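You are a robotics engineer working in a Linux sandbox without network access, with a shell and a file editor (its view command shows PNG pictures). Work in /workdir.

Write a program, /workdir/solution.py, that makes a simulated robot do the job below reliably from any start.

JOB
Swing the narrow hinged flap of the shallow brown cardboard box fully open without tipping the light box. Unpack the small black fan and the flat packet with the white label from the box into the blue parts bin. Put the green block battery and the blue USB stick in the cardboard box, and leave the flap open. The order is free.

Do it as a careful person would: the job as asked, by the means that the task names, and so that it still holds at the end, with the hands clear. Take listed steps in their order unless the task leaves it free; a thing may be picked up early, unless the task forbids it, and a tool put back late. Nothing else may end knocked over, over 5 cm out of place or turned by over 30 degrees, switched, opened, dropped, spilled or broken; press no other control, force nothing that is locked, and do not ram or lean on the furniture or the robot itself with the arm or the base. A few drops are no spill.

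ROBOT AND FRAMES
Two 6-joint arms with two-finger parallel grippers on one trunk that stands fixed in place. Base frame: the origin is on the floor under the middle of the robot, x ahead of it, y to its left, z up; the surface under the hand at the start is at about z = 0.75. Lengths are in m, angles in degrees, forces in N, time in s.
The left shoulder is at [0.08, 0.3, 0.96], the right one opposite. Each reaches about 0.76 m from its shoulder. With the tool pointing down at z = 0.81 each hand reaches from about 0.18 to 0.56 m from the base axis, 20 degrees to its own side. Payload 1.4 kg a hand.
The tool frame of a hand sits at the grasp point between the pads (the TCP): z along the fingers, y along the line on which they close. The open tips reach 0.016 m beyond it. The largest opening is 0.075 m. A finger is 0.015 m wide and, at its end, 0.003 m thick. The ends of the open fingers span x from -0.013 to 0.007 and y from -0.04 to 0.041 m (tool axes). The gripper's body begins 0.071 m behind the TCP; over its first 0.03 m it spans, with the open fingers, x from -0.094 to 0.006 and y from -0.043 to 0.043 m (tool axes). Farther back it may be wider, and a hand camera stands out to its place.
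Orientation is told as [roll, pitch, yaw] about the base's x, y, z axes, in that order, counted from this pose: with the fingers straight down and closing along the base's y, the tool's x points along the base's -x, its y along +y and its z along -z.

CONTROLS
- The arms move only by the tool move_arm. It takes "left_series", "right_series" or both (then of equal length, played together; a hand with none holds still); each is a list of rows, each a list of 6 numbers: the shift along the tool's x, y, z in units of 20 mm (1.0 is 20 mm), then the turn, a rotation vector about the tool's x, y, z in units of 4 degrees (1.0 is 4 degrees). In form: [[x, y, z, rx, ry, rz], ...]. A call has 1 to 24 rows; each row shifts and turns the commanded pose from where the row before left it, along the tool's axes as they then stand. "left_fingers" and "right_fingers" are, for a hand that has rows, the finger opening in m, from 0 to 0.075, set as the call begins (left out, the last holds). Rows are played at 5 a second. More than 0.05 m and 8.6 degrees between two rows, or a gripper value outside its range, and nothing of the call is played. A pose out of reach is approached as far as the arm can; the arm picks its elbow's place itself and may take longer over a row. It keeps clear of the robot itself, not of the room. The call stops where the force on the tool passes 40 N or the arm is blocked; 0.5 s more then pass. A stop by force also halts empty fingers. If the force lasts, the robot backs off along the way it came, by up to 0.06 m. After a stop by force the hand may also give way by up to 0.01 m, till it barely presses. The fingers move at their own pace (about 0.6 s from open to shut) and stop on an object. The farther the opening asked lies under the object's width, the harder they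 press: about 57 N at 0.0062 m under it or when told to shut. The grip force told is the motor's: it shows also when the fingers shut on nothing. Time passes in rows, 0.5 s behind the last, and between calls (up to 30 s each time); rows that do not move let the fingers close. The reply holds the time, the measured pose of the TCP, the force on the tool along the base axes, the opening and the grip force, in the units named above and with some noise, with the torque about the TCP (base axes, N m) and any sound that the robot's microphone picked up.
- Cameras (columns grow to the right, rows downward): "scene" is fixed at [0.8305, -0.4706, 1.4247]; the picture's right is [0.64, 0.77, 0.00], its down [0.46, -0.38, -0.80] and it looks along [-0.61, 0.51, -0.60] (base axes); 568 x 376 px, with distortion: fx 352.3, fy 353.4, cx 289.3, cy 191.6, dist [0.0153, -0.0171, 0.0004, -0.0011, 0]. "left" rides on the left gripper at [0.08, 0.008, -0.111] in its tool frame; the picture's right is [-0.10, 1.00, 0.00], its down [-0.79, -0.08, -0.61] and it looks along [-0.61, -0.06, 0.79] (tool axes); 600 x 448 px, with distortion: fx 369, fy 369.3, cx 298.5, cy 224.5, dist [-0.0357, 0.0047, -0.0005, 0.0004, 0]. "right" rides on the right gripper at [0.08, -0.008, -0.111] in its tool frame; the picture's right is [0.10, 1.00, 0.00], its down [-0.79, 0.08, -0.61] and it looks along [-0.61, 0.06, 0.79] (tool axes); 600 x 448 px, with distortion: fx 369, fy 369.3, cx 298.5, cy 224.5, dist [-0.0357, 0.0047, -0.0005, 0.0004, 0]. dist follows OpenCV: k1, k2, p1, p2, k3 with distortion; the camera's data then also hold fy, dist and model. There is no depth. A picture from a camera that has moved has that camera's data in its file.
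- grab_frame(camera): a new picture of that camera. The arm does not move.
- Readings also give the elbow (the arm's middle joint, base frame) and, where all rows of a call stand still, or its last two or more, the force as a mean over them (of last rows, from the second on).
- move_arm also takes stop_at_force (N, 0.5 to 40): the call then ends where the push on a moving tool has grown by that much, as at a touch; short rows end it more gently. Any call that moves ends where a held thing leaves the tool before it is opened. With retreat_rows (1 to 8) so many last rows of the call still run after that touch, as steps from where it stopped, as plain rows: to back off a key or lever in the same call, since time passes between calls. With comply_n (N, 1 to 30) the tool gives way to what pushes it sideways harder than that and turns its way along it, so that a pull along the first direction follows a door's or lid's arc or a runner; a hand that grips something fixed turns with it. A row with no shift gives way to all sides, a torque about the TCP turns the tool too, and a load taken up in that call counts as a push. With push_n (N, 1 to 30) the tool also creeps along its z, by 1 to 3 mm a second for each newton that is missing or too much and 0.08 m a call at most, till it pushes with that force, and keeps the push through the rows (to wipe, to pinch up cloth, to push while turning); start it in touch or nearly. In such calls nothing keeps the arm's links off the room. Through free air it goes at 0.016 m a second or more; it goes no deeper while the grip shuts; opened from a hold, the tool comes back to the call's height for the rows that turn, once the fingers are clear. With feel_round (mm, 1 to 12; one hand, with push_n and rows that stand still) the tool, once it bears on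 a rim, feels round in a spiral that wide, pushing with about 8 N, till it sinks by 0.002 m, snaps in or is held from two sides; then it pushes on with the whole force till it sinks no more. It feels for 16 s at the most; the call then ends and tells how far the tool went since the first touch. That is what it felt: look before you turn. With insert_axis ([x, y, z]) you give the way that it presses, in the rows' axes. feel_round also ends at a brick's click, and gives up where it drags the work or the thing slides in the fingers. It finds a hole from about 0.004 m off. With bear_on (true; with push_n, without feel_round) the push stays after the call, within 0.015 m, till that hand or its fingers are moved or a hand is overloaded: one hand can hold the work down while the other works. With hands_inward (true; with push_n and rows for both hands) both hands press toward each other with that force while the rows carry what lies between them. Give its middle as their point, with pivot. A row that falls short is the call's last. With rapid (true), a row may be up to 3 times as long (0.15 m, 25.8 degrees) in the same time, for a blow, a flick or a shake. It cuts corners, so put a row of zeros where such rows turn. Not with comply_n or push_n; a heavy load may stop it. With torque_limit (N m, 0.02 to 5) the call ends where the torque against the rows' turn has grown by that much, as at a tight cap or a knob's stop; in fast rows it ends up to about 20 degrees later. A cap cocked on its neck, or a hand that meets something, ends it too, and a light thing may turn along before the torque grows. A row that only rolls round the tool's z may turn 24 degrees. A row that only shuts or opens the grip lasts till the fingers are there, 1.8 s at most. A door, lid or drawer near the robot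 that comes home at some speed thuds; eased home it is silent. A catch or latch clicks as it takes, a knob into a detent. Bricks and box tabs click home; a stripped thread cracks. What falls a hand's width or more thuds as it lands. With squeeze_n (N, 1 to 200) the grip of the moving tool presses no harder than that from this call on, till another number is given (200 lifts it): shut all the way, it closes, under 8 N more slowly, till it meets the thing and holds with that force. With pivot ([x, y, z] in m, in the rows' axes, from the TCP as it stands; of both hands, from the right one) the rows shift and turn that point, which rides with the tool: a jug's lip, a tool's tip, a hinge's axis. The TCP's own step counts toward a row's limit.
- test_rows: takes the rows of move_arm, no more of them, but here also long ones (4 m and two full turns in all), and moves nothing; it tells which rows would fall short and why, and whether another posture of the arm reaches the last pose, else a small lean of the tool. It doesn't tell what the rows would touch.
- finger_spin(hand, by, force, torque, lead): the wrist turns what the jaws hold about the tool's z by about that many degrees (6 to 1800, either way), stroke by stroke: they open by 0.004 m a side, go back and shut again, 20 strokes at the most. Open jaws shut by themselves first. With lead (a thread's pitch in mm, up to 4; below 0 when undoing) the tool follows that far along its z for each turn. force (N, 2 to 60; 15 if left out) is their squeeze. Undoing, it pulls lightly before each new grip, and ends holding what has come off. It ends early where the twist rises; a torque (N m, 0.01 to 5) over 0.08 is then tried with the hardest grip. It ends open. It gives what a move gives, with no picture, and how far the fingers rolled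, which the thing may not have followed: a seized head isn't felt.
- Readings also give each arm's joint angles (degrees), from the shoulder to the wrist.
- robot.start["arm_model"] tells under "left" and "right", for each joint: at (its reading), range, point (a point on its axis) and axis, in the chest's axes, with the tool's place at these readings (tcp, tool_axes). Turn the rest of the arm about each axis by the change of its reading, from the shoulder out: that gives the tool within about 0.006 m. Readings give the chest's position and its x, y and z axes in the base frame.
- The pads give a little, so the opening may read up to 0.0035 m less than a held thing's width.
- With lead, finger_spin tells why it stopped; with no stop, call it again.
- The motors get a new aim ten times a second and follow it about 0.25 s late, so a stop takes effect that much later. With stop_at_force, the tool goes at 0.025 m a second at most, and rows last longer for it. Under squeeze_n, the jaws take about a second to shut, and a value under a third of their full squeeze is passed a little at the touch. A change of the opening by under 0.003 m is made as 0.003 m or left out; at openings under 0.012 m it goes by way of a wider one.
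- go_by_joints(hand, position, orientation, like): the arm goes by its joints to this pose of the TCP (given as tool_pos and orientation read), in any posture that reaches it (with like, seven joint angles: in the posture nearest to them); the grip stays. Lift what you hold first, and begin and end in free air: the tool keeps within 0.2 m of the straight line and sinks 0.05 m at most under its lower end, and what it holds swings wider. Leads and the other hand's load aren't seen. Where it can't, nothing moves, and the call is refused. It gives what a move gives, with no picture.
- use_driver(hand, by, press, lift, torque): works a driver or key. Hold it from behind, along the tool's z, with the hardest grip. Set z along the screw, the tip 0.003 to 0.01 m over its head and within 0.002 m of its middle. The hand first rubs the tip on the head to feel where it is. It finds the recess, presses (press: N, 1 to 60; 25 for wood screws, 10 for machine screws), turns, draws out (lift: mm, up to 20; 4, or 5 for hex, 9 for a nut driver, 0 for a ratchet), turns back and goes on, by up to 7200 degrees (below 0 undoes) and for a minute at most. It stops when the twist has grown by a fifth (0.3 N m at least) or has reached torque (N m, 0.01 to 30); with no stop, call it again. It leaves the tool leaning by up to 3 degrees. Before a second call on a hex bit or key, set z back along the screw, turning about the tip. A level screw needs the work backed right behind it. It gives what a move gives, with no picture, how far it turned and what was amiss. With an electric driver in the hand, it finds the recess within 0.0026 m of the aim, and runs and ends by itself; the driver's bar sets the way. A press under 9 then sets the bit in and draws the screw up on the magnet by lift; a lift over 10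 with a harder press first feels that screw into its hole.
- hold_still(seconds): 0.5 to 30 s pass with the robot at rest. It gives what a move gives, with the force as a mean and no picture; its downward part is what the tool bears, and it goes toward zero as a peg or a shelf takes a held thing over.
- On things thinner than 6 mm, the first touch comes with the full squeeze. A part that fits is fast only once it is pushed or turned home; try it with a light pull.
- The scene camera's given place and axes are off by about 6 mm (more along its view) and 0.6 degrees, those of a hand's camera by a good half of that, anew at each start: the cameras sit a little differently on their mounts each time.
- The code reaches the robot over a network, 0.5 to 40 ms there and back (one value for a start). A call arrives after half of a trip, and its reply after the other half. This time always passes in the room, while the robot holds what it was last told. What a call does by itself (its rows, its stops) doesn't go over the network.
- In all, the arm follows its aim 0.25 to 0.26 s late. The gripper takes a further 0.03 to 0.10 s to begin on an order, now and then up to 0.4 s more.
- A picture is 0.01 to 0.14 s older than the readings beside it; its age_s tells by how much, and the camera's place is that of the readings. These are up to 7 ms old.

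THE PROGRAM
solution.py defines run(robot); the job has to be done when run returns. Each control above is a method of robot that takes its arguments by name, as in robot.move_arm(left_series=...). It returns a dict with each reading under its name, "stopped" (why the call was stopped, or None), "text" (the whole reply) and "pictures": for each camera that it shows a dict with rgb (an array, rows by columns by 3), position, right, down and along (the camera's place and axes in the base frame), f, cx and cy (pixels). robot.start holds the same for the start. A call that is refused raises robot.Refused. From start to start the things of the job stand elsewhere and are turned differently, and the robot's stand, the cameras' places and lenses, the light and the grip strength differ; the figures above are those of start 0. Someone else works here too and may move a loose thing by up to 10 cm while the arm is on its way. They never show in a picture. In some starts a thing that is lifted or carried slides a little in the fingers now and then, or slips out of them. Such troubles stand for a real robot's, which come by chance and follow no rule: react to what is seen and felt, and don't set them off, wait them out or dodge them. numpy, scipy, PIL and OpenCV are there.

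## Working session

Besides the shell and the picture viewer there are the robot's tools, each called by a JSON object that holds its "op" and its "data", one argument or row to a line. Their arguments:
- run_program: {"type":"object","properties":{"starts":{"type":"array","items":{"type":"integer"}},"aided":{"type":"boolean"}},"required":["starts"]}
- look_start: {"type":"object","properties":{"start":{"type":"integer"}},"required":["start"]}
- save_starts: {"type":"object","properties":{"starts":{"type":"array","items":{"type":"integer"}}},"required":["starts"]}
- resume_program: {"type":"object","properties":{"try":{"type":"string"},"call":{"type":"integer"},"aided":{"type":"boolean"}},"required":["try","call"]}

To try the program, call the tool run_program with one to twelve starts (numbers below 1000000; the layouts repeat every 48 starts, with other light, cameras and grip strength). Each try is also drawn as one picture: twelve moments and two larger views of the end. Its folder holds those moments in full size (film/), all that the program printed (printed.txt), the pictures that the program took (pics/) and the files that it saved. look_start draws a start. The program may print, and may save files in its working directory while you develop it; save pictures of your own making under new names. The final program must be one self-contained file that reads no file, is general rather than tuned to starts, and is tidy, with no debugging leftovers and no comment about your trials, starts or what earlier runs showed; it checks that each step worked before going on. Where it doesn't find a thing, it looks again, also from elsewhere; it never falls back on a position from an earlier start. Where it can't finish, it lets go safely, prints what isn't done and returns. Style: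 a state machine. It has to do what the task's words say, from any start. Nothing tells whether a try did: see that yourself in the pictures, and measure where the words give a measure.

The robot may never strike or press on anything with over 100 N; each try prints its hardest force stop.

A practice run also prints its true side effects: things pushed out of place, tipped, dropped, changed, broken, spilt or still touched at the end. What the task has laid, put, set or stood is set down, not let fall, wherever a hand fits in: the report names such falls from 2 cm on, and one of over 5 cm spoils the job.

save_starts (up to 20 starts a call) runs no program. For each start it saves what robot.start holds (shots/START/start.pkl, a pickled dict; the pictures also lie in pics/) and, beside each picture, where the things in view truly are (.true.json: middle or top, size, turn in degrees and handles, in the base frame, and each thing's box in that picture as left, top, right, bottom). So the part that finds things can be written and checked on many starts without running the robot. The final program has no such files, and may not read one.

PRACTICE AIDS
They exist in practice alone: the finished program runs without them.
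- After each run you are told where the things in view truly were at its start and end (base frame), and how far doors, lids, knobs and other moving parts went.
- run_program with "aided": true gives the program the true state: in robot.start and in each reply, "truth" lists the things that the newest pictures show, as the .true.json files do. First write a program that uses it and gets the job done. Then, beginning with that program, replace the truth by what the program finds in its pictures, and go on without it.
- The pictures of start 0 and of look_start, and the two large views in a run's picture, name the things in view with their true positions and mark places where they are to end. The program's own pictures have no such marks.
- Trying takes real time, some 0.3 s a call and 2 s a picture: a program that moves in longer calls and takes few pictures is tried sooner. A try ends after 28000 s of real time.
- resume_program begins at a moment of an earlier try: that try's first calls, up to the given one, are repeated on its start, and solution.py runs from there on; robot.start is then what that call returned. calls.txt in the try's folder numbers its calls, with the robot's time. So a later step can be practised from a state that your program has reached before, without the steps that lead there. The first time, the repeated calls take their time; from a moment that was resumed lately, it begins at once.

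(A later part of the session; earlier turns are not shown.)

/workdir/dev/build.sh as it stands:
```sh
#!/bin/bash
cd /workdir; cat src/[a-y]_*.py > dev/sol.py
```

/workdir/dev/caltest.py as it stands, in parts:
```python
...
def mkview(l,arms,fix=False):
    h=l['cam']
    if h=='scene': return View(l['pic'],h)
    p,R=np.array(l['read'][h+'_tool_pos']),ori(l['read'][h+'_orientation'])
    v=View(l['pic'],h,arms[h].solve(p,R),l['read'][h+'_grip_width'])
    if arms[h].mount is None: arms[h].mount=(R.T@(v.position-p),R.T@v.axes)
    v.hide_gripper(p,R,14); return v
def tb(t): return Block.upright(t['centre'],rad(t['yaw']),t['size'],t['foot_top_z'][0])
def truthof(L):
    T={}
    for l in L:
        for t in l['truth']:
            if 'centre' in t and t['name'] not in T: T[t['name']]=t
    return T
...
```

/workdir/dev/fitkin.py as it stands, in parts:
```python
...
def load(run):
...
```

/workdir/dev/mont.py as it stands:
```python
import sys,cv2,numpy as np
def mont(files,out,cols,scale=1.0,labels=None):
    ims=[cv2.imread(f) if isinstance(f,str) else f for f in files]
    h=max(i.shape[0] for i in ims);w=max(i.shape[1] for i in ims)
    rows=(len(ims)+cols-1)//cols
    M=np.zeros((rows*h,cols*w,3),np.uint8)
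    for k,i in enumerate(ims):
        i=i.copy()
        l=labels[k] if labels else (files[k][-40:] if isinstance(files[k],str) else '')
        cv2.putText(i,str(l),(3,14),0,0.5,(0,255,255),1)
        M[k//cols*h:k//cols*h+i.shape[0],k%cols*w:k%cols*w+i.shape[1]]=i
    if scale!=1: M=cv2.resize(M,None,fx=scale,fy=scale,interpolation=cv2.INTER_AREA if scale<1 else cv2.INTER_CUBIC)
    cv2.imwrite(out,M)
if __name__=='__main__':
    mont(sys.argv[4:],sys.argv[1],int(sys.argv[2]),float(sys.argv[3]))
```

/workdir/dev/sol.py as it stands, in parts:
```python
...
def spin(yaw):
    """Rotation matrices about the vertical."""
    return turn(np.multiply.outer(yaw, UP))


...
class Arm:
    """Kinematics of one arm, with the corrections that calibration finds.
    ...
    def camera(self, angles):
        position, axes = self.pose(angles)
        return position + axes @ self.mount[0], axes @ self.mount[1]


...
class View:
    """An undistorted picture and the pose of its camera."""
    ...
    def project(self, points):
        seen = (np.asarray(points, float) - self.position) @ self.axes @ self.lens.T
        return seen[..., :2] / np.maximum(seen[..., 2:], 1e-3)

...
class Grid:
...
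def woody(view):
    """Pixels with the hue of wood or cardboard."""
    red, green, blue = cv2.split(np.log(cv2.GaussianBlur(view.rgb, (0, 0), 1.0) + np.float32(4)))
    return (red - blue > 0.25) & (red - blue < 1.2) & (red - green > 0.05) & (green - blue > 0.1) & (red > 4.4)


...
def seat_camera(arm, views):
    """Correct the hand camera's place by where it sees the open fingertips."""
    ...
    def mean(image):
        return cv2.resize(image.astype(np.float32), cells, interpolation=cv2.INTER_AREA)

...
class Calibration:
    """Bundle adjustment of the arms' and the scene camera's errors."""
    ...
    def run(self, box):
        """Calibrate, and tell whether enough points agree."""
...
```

View /workdir/v/cal.png

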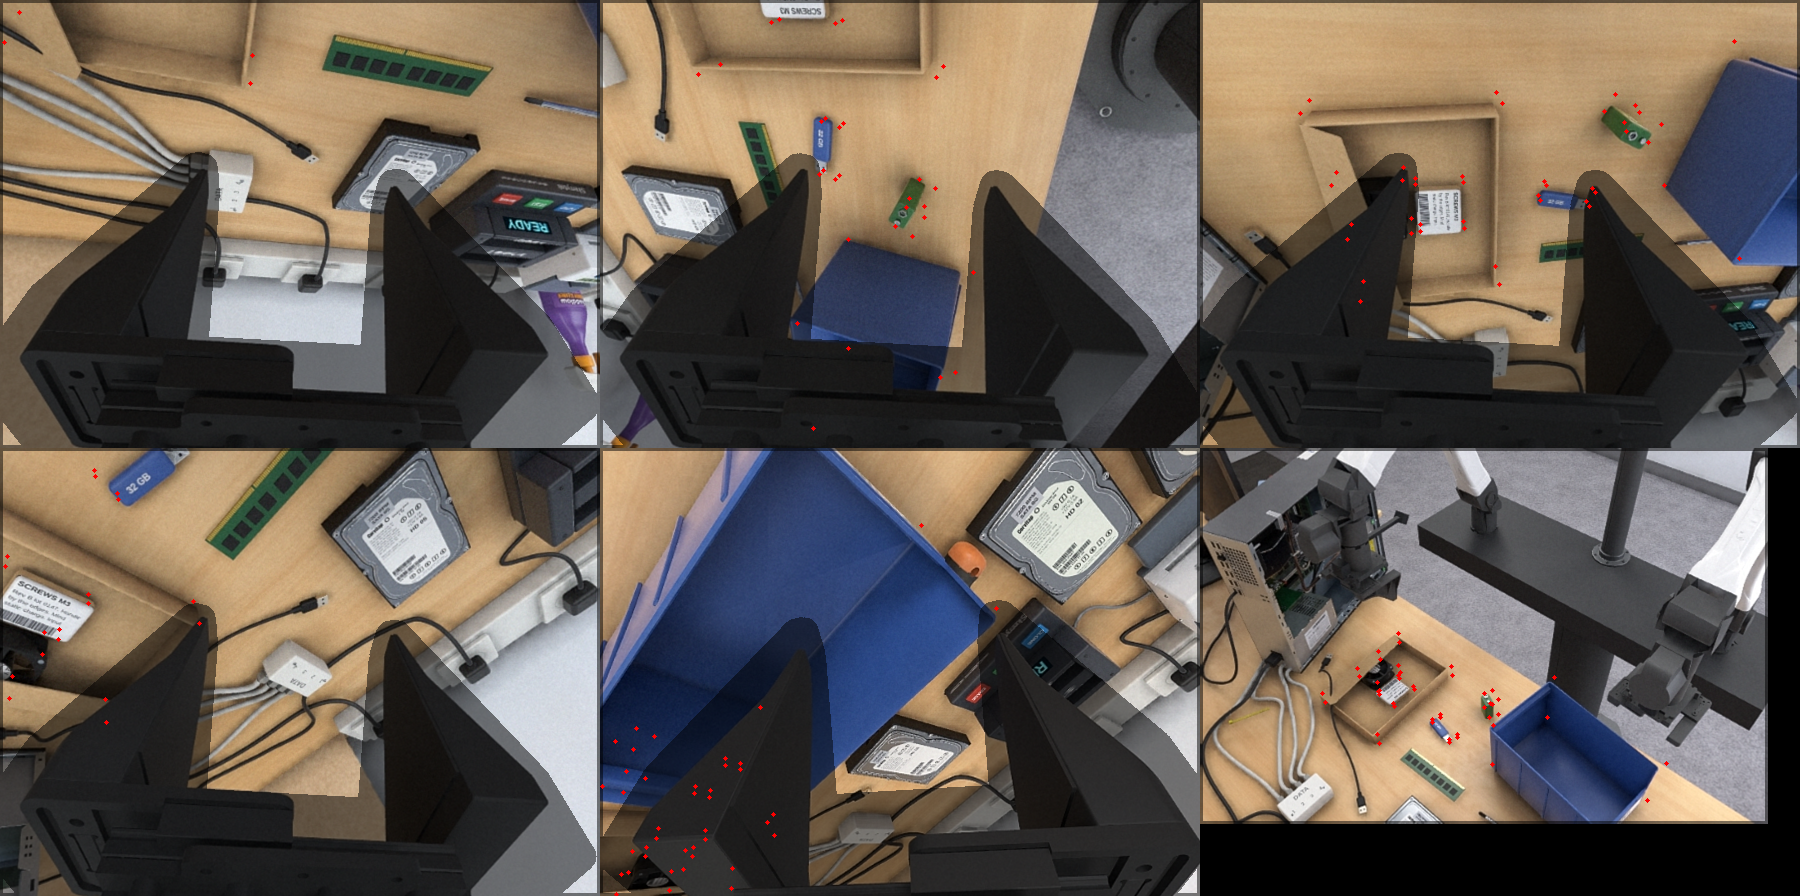

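```bash
cd /workdir; cat > dev/colstat.py <<'E'
import sys,pickle,json,glob
sys.path.insert(0,'/workdir/dev')
from sol import *
from mont import mont
np.set_printoptions(precision=2,suppress=True,linewidth=170)
S={};W=[];crops={}
for d in sorted(glob.glob('shots/*'),key=lambda d:int(d[6:])):
    st=pickle.load(open(d+'/start.pkl','rb'))
    for cam in('scene','left','right'):
        v=View(st['pictures'][cam],cam);raw=st['pictures'][cam]['rgb']
        lg=np.log(raw.astype(np.float32)+6);w=woody(v)
        if w.mean()<0.05: continue
        ref=np.median(lg[w],0);W.append([ref.mean(),ref[0]-ref[2],ref[0]-ref[1]])
        for t in json.load(open(f'{d}/pics/000_{cam}.true.json'))['things']:
            if 'box' not in t: continue
            b=t['box']
            if min(b)<0 or b[2]>=raw.shape[1] or b[3]>=raw.shape[0]: continue
            if cam=='scene':
                cx,cy=(b[0]+b[2])//2,(b[1]+b[3])//2;rx,ry=max(1,(b[2]-b[0])//5),max(1,(b[3]-b[1])//5)
                q=lg[cy-ry:cy+ry+1,cx-rx:cx+rx+1].reshape(-1,3)-ref
                S.setdefault(t['name'],[]).append(np.median(np.c_[q.mean(1),q[:,2]-q[:,0],q[:,1]-(q[:,0]+q[:,2])/2],0))
                if t['name'] in('usb stick','block battery'):
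                    p=cv2.copyMakeBorder(raw,20,20,20,20,0);crops.setdefault(t['name'],[]).append(cv2.resize(p[cy:cy+40,cx:cx+40,::-1],None,fx=3,fy=3,interpolation=cv2.INTER_CUBIC))
print('wood l, r-b, r-g',np.percentile(W,[0,5,50,95,100],axis=0).T)
for n,s in S.items():
    if len(s)>5: print('%-22s'%n[:22],len(s),*np.percentile(s,[0,50,100],axis=0).T)
mont(crops['usb stick'][:45]+crops['block battery'][:45],'v/c.png',15)
E
python3 dev/colstat.py
```

```text
wood l, r-b, r-g [[4.86 4.91 5.06 5.26 5.37]
 [0.32 0.4  0.49 0.57 0.61]
 [0.1  0.15 0.19 0.24 0.28]]
mailer flap            46 [-0.27 -0.14 -0.03] [-0.05 -0.02  0.06] [-0.01  0.01  0.02]
spare case fan         46 [-2.33 -1.68 -0.94] [0.35 0.44 0.52] [-0.08 -0.06 -0.04]
blue parts bin         36 [-0.96 -0.71 -0.53] [0.98 1.24 1.47] [-0.17 -0.15 -0.14]
screw packet           46 [0.15 0.29 0.5 ] [0.44 0.51 0.57] [-0.07 -0.06 -0.05]
block battery          46 [-1.13 -0.67 -0.36] [0.12 0.28 0.48] [0.13 0.32 0.44]
usb stick              46 [-0.64 -0.3  -0.02] [0.82 0.97 1.3 ] [-0.16 -0.14 -0.12]
cross screwdriver      25 [-0.56 -0.28 -0.15] [-0.1  -0.05  0.06] [-0.08 -0.04 -0.02]
usb plug               34 [-1.84 -1.43 -1.05] [-0.44  0.31  0.47] [-0.06 -0.04  0.1 ]
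open mailer box        39 [-0.39 -0.21 -0.04] [-0.01  0.02  0.33] [-0.06 -0.01 -0.  ]
hard drive             27 [-1.2   0.3   0.42] [0.44 0.52 0.64] [-0.06 -0.03 -0.01]
dock clone button      6 [-0.18 -0.01  0.09] [0.93 1.03 1.07] [-0.05 -0.04 -0.03]
dock test button       6 [-0.15 -0.07  0.07] [0.57 0.61 0.65] [0.16 0.21 0.24]
usb lead               26 [-0.67 -0.29 -0.1 ] [-0.08 -0.01  0.03] [-0.02 -0.01  0.  ]
keyboard and mouse rec 13 [-2.18 -1.92 -1.52] [0.02 0.25 0.36] [-0.07 -0.04 -0.01]
shift key              6 [-0.15 -0.06  0.02] [0.55 0.59 0.64] [-0.06 -0.05 -0.04]
grey network lead      45 [-0.18 -0.08 -0.01] [-0.07  0.04  0.17] [-0.03 -0.01  0.02]
video lead             7 [-0.19 -0.09 -0.05] [-0.08 -0.02  0.01] [-0.01 -0.01  0.01]
memory module          19 [-2.24 -1.51 -0.61] [0.42 0.53 0.71] [-0.06  0.07  0.32]
ctrl key               7 [-0.36 -0.09  0.  ] [0.58 0.59 0.6 ] [-0.06 -0.05 -0.05]
```

View /workdir/v/c.png

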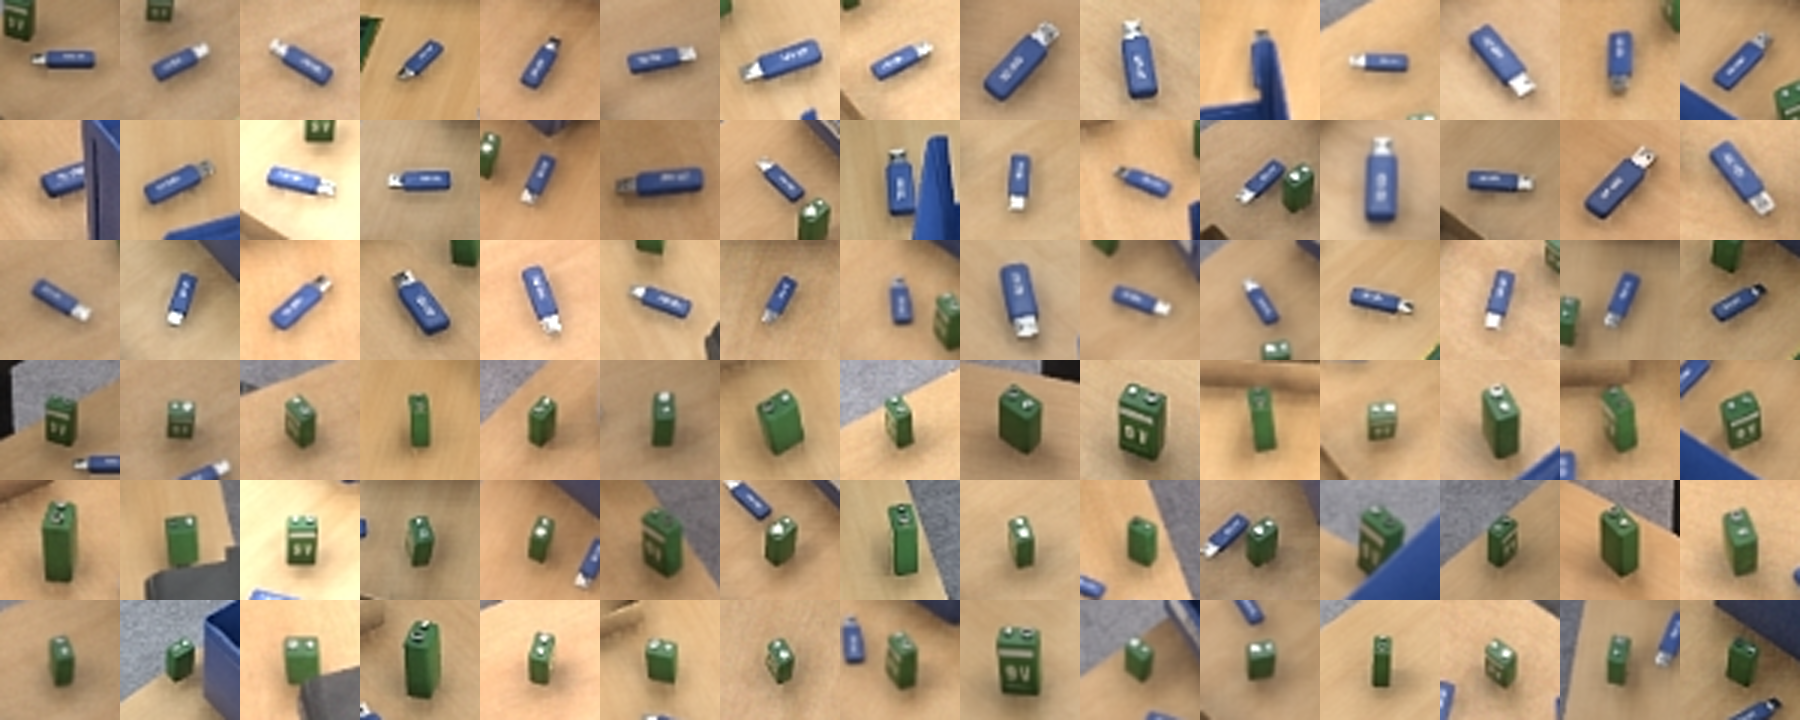

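```bash
cd /workdir
cat > dev/shape.py <<'E'
import sys,pickle
sys.path.insert(0,'/workdir/dev')
from caltest import *
from mont import mont
import os
def calibrated(run):
    f=run+'/cal.pkl'
    if not os.path.exists(f):
        D=pickle.load(open(run+'/log.pkl','rb'));L=D['log'];T=truthof(L)
        arms={h:Arm(h,D['model'][h],np.array([0,0,.96])) for h in('left','right')}
        V=[mkview(l,arms) for l in L]
        for h,a in arms.items(): seat_camera(a,[v for v in V if v.camera==h])
        Calibration(arms.values(),V[:1]+V[1::2]).run(tb(T['open mailer box']))
        for v in V[2::2]: v.position,v.axes=arms[v.camera].camera(v.angles)
        pickle.dump(([dict(v.__dict__,features=None) for v in V],T),open(f,'wb'))
    Vd,T=pickle.load(open(f,'rb'));V=[]
    for d in Vd:
        v=View.__new__(View);v.__dict__.update(d);V.append(v)
    return V,T
if __name__=='__main__':
    calibrated('runs/006_start12')
    V,T=calibrated('runs/006_start1')
    ims=[]
    def ortho(b,z,half,res,yaw):
        U,W=np.meshgrid(np.arange(-half[0],half[0],res),np.arange(half[1],-half[1],-res));P=np.dstack([U,W,U*0])@spin(yaw).T+[*b.centre[:2],z]
        S=[]
        for v in V[1:]:
            uv=v.project(P).astype(np.float32);m=cv2.remap(v.usable.astype(np.uint8),uv[...,0],uv[...,1],0)
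            S.append(np.ma.array(cv2.remap(v.rgb,uv[...,0],uv[...,1],1),mask=np.dstack([m==0]*3)))
        M=np.ma.mean(np.ma.array(S),0).filled(0)[...,::-1];M=np.clip((M-M.mean())*1.5+140,0,255).astype(np.uint8).copy()
        for k in range(-12,13):
            x=int((k/100+half[0])/res);y=int((half[1]-k/100)/res);c=(0,0,255) if k%5 else (0,255,0)
            cv2.line(M,(x,0),(x,10),c);cv2.line(M,(0,y),(10,y),c)
        return M
    b=tb(T['open mailer box']);n=tb(T['blue parts bin'])
    for z in(0.766,0.78,0.789): ims.append(ortho(b,z,(0.14,0.1),0.0005,b.yaw+np.pi/2))
    for z in(0.755,0.81,0.875): ims.append(ortho(n,z,(0.14,0.1),0.0005,n.yaw+np.pi/2))
    mont(ims,'v/o.png',3)
E
export OMP_NUM_THREADS=1; python3 dev/shape.py
```

```text
(no output)
```

View /workdir/v/o.png

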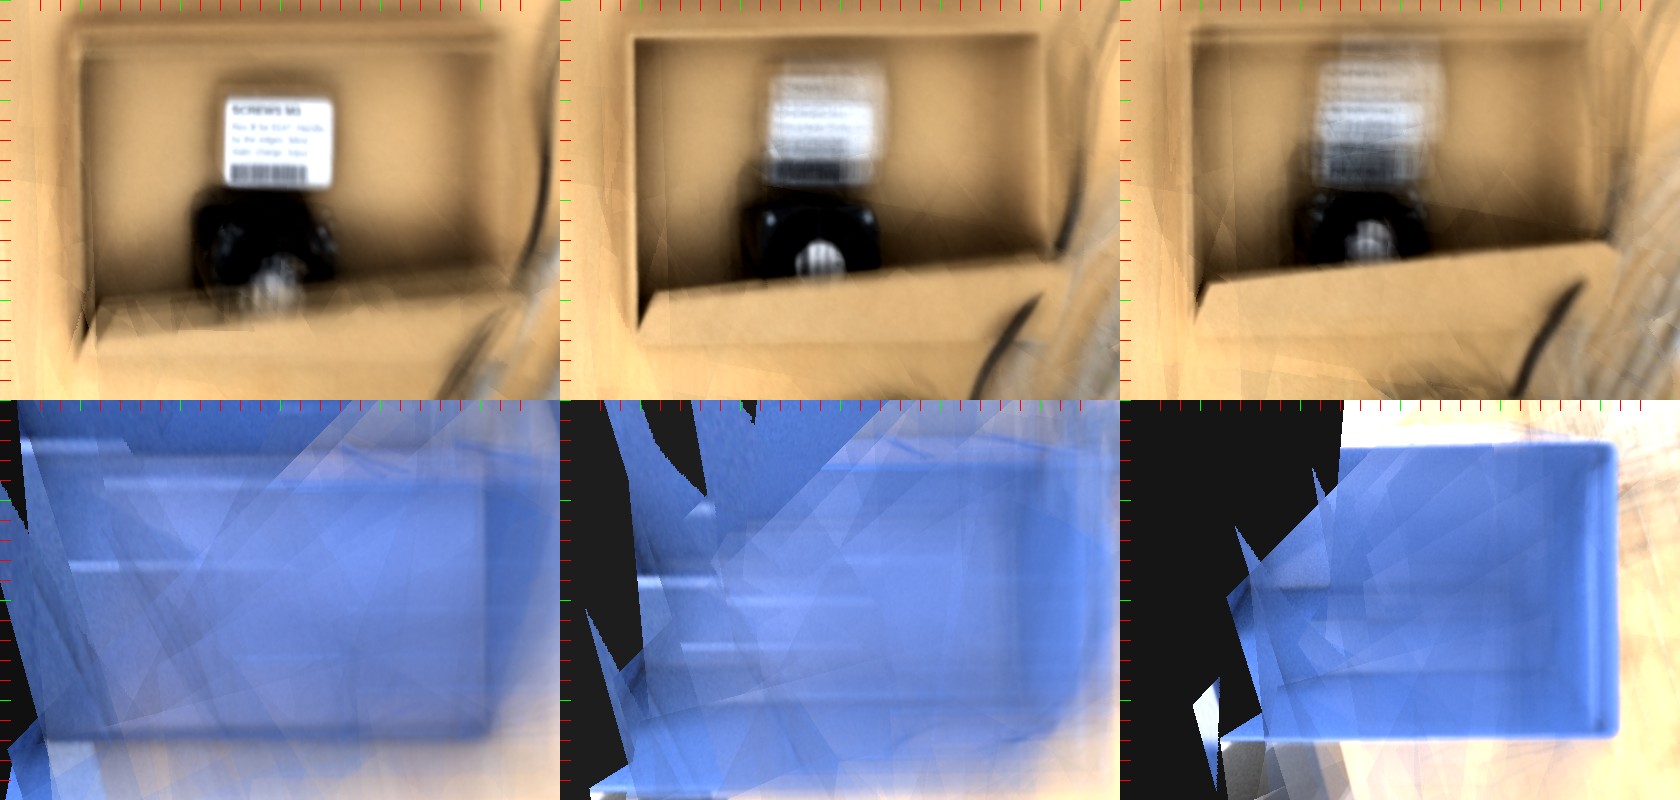

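```bash
cd /workdir && ls . dev src runs && cat dev/build.sh && cat src/a_geometry.py
```

```text
.:
dev
pics
runs
shots
solution.py
src
start0
v

dev:
__pycache__
build.sh
caltest.py
camerr.py
colstat.py
crop.py
fitkin.py
gview.py
lib0.py
mont.py
sfm.py
shape.py
sol.py
summ.py
summ2.py
tips.py
woodtest.py

runs:
004_start3
005_start0
006_start1
006_start12
007_start43

src:
a_geometry.py
b_view.py
c_calibration.py
#!/bin/bash
cd /workdir; cat src/[a-y]_*.py > dev/sol.py
import itertools
from dataclasses import dataclass, replace

import cv2
import numpy as np
from scipy import ndimage, optimize, sparse
from scipy.sparse.csgraph import connected_components
from scipy.spatial.transform import Rotation

TABLE = 0.75                    # height of the bench top
OPEN = 0.075                    # largest finger opening
TIP = 0.016                     # the fingertips reach this far beyond the TCP
UP = np.array([0.0, 0.0, 1.0])
DOWN = np.diag([-1.0, 1.0, -1.0])       # tool axes at roll = pitch = yaw = 0
rad = np.radians


class Trouble(Exception):
    """A step did not work out; the state machine decides what follows."""


# ---------------------------------------------------------------- geometry

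def turn(vector):
    """Rotation matrices of one or many rotation vectors."""
    vector = np.asarray(vector, float)
    return Rotation.from_rotvec(vector.reshape(-1, 3)).as_matrix().reshape(vector.shape + (3,))


def spin(yaw):
    """Rotation matrices about the vertical."""
    return turn(np.multiply.outer(yaw, UP))


def rotvec(matrix):
    return Rotation.from_matrix(matrix).as_rotvec()


def apply(matrix, vector):
    """Matrix times vector, over any leading axes."""
    return (matrix @ np.asarray(vector, float)[..., None])[..., 0]


def norm(vector):
    return np.linalg.norm(vector, axis=-1)


def combinations(*axes):
    """All combinations of the values, one in a row."""
    return np.stack(np.meshgrid(*axes, indexing="ij"), -1).reshape(-1, len(axes)).astype(float)


CUBE = combinations([-0.5, 0.5], [-0.5, 0.5], [-0.5, 0.5])


@dataclass
class Block:
    """A cuboid: its middle, its axes (as columns) and its edge lengths."""
    centre: np.ndarray
    axes: np.ndarray
    size: np.ndarray

    @classmethod
    def upright(cls, xy, yaw, size, foot=TABLE):
        return cls(np.array([xy[0], xy[1], foot + size[2] / 2]), spin(yaw), np.array(size, float))

    @property
    def yaw(self):
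        return np.arctan2(self.axes[1, 0], self.axes[0, 0])

    @property
    def foot(self):
        return self.centre[2] - self.size[2] / 2

    def world(self, local):
        return np.asarray(local, float) @ self.axes.T + self.centre

    def local(self, world):
        return (np.asarray(world, float) - self.centre) @ self.axes

    def corners(self):
        return self.world(CUBE * self.size)

    def part(self, centre, size, axes=np.eye(3)):
        """A block given in this block's own frame."""
        return Block(self.world(centre), self.axes @ axes, np.array(size, float))

    def grown(self, by):
        return replace(self, size=self.size + 2 * np.asarray(by))

    def distance(self, points):
        """Distance of points from the surface, negative inside."""
        beyond = np.abs(self.local(points)) - self.size / 2
        return norm(np.maximum(beyond, 0)) + np.minimum(beyond.max(-1), 0)

    def covers(self, points, margin=0.0):
        """Whether points lie over the block's footprint."""
        return (np.abs(self.local(points)[..., :2]) <= self.size[:2] / 2 + margin).all(-1)


class Arm:
    """Kinematics of one arm, with the corrections that calibration finds.

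    Angles: heading, shoulder, elbow, wrist pitch, wrist side, roll.
    """

    def __init__(self, name, model, chest):
        self.name = name
        real = [0, 1, 3, 4, 5, 6]
        point = np.array(model["point"])[real] + chest
        axis = np.array(model["axis"])[real]
        wrist = point[5] + axis[5] * ((point[4] - point[5]) @ axis[5])
        upper, fore = point[2] - point[1], point[3] - point[2]
        self.base = np.array([point[0, 0], point[0, 1], point[1, 2]])
        self.lengths = [norm(point[1] - self.base), norm(upper), norm(fore), norm(wrist - point[3])]
        self.wrist = np.array(model["tool_axes"]) @ (wrist - model["tcp"] - chest)
        bend = rad(model["at"][3]) - np.arccos(upper @ fore / norm(upper) / norm(fore))
        side = np.sign(axis[0, 2])
        span = rad(np.array(model["range"])[real]) - np.array([0, 0, bend, -bend, np.pi / 2, 0])[:, None]
        self.low, self.high = np.sort(span * np.array([side, 1, 1, 1, -side, side])[:, None]).T.copy()
        self.low[2] = rad(12)           # stay off the stretched elbow
        self.zero = np.zeros(6)         # true angles less the read ones
        self.shift = np.zeros(3)        # true place of the shoulder less the nominal one
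        self.mount = None               # camera position and axes in the tool frame

    def chain(self, angles):
        """TCP, tool axes and the joints' places (shoulder, elbow, two of the wrist), uncorrected."""
        heading, shoulder, elbow, pitch, side, roll = np.moveaxis(angles, -1, 0)[..., None]
        ahead = np.concatenate([np.cos(heading), np.sin(heading), 0 * heading], -1)
        joints, place = [], self.base
        slopes = [np.pi / 2, shoulder, shoulder + elbow, shoulder + elbow + pitch]
        for length, slope in zip(self.lengths, slopes):
            link = np.sin(slope) * ahead + np.cos(slope) * UP
            place = place + length * link
            joints.append(place)
        z = np.cos(side) * link + np.sin(side) * np.cross(UP, ahead)
        x = np.cos(slopes[3]) * ahead - np.sin(slopes[3]) * UP
        x = np.cos(roll) * x + np.sin(roll) * np.cross(z, x)
        axes = np.stack([x, np.cross(z, x), z], -1)
        return place - axes @ self.wrist, axes, np.stack(joints, -2)

    def solve(self, position, axes):
        """Inverse of chain; NaN where the pose is too far."""
        offset, upper, fore, hand = self.lengths
        wrist = position + axes @ self.wrist - self.base
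        heading = np.arctan2(wrist[..., 1], wrist[..., 0])
        ahead = np.stack([np.cos(heading), np.sin(heading), 0 * heading], -1)
        x, z = np.broadcast_arrays(axes[..., 0], axes[..., 2], ahead)[:2]
        slope = np.arctan2((z * ahead).sum(-1), z[..., 2]) % (2 * np.pi)
        side = np.arcsin(np.clip((z * np.cross(UP, ahead)).sum(-1), -1, 1))
        out = norm(wrist[..., :2]) - offset - hand * np.sin(slope)
        rise = wrist[..., 2] - hand * np.cos(slope)
        cosine = (out ** 2 + rise ** 2 - upper ** 2 - fore ** 2) / (2 * upper * fore)
        elbow = np.arccos(np.where(np.abs(cosine) <= 1, cosine, np.nan))
        shoulder = np.arctan2(out, rise) - np.arctan2(fore * np.sin(elbow), upper + fore * np.cos(elbow))
        level = np.cos(slope)[..., None] * ahead - np.sin(slope)[..., None] * UP
        roll = np.arctan2((x * np.cross(z, level)).sum(-1), (x * level).sum(-1))
        return np.stack([heading, shoulder, elbow, slope - shoulder - elbow, side, roll], -1)

    def pose(self, angles):
        """True TCP and tool axes at these read angles."""
        position, axes, _ = self.chain(angles + self.zero)
        return position + self.shift, axes

    def angles(self, position, axes):
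        """Read angles at which the tool truly has this pose."""
        return self.solve(position - self.shift, axes) - self.zero

    def slack(self, angles):
        """How far the joints stay from their ends; negative when out of reach."""
        return np.nan_to_num(np.minimum(angles - self.low, self.high - angles).min(-1), nan=-1.0)

    def camera(self, angles):
        position, axes = self.pose(angles)
        return position + axes @ self.mount[0], axes @ self.mount[1]


def finger_outline(opening, side):
    """Corners of one finger in the tool frame."""
    corners = np.array([[0.006, 0.0, TIP], [0.006, 0.003, TIP], [-0.006, 0.0, TIP], [-0.006, 0.003, TIP],
                        [0.006, 0.0, -0.066], [0.006, 0.025, -0.066], [0.006, 0.025, -0.052],
                        [-0.094, 0.0, -0.066], [-0.094, 0.025, -0.066], [-0.094, 0.0, -0.052]])
    return (corners + [0, opening / 2, 0]) * [1, side, 1]
```

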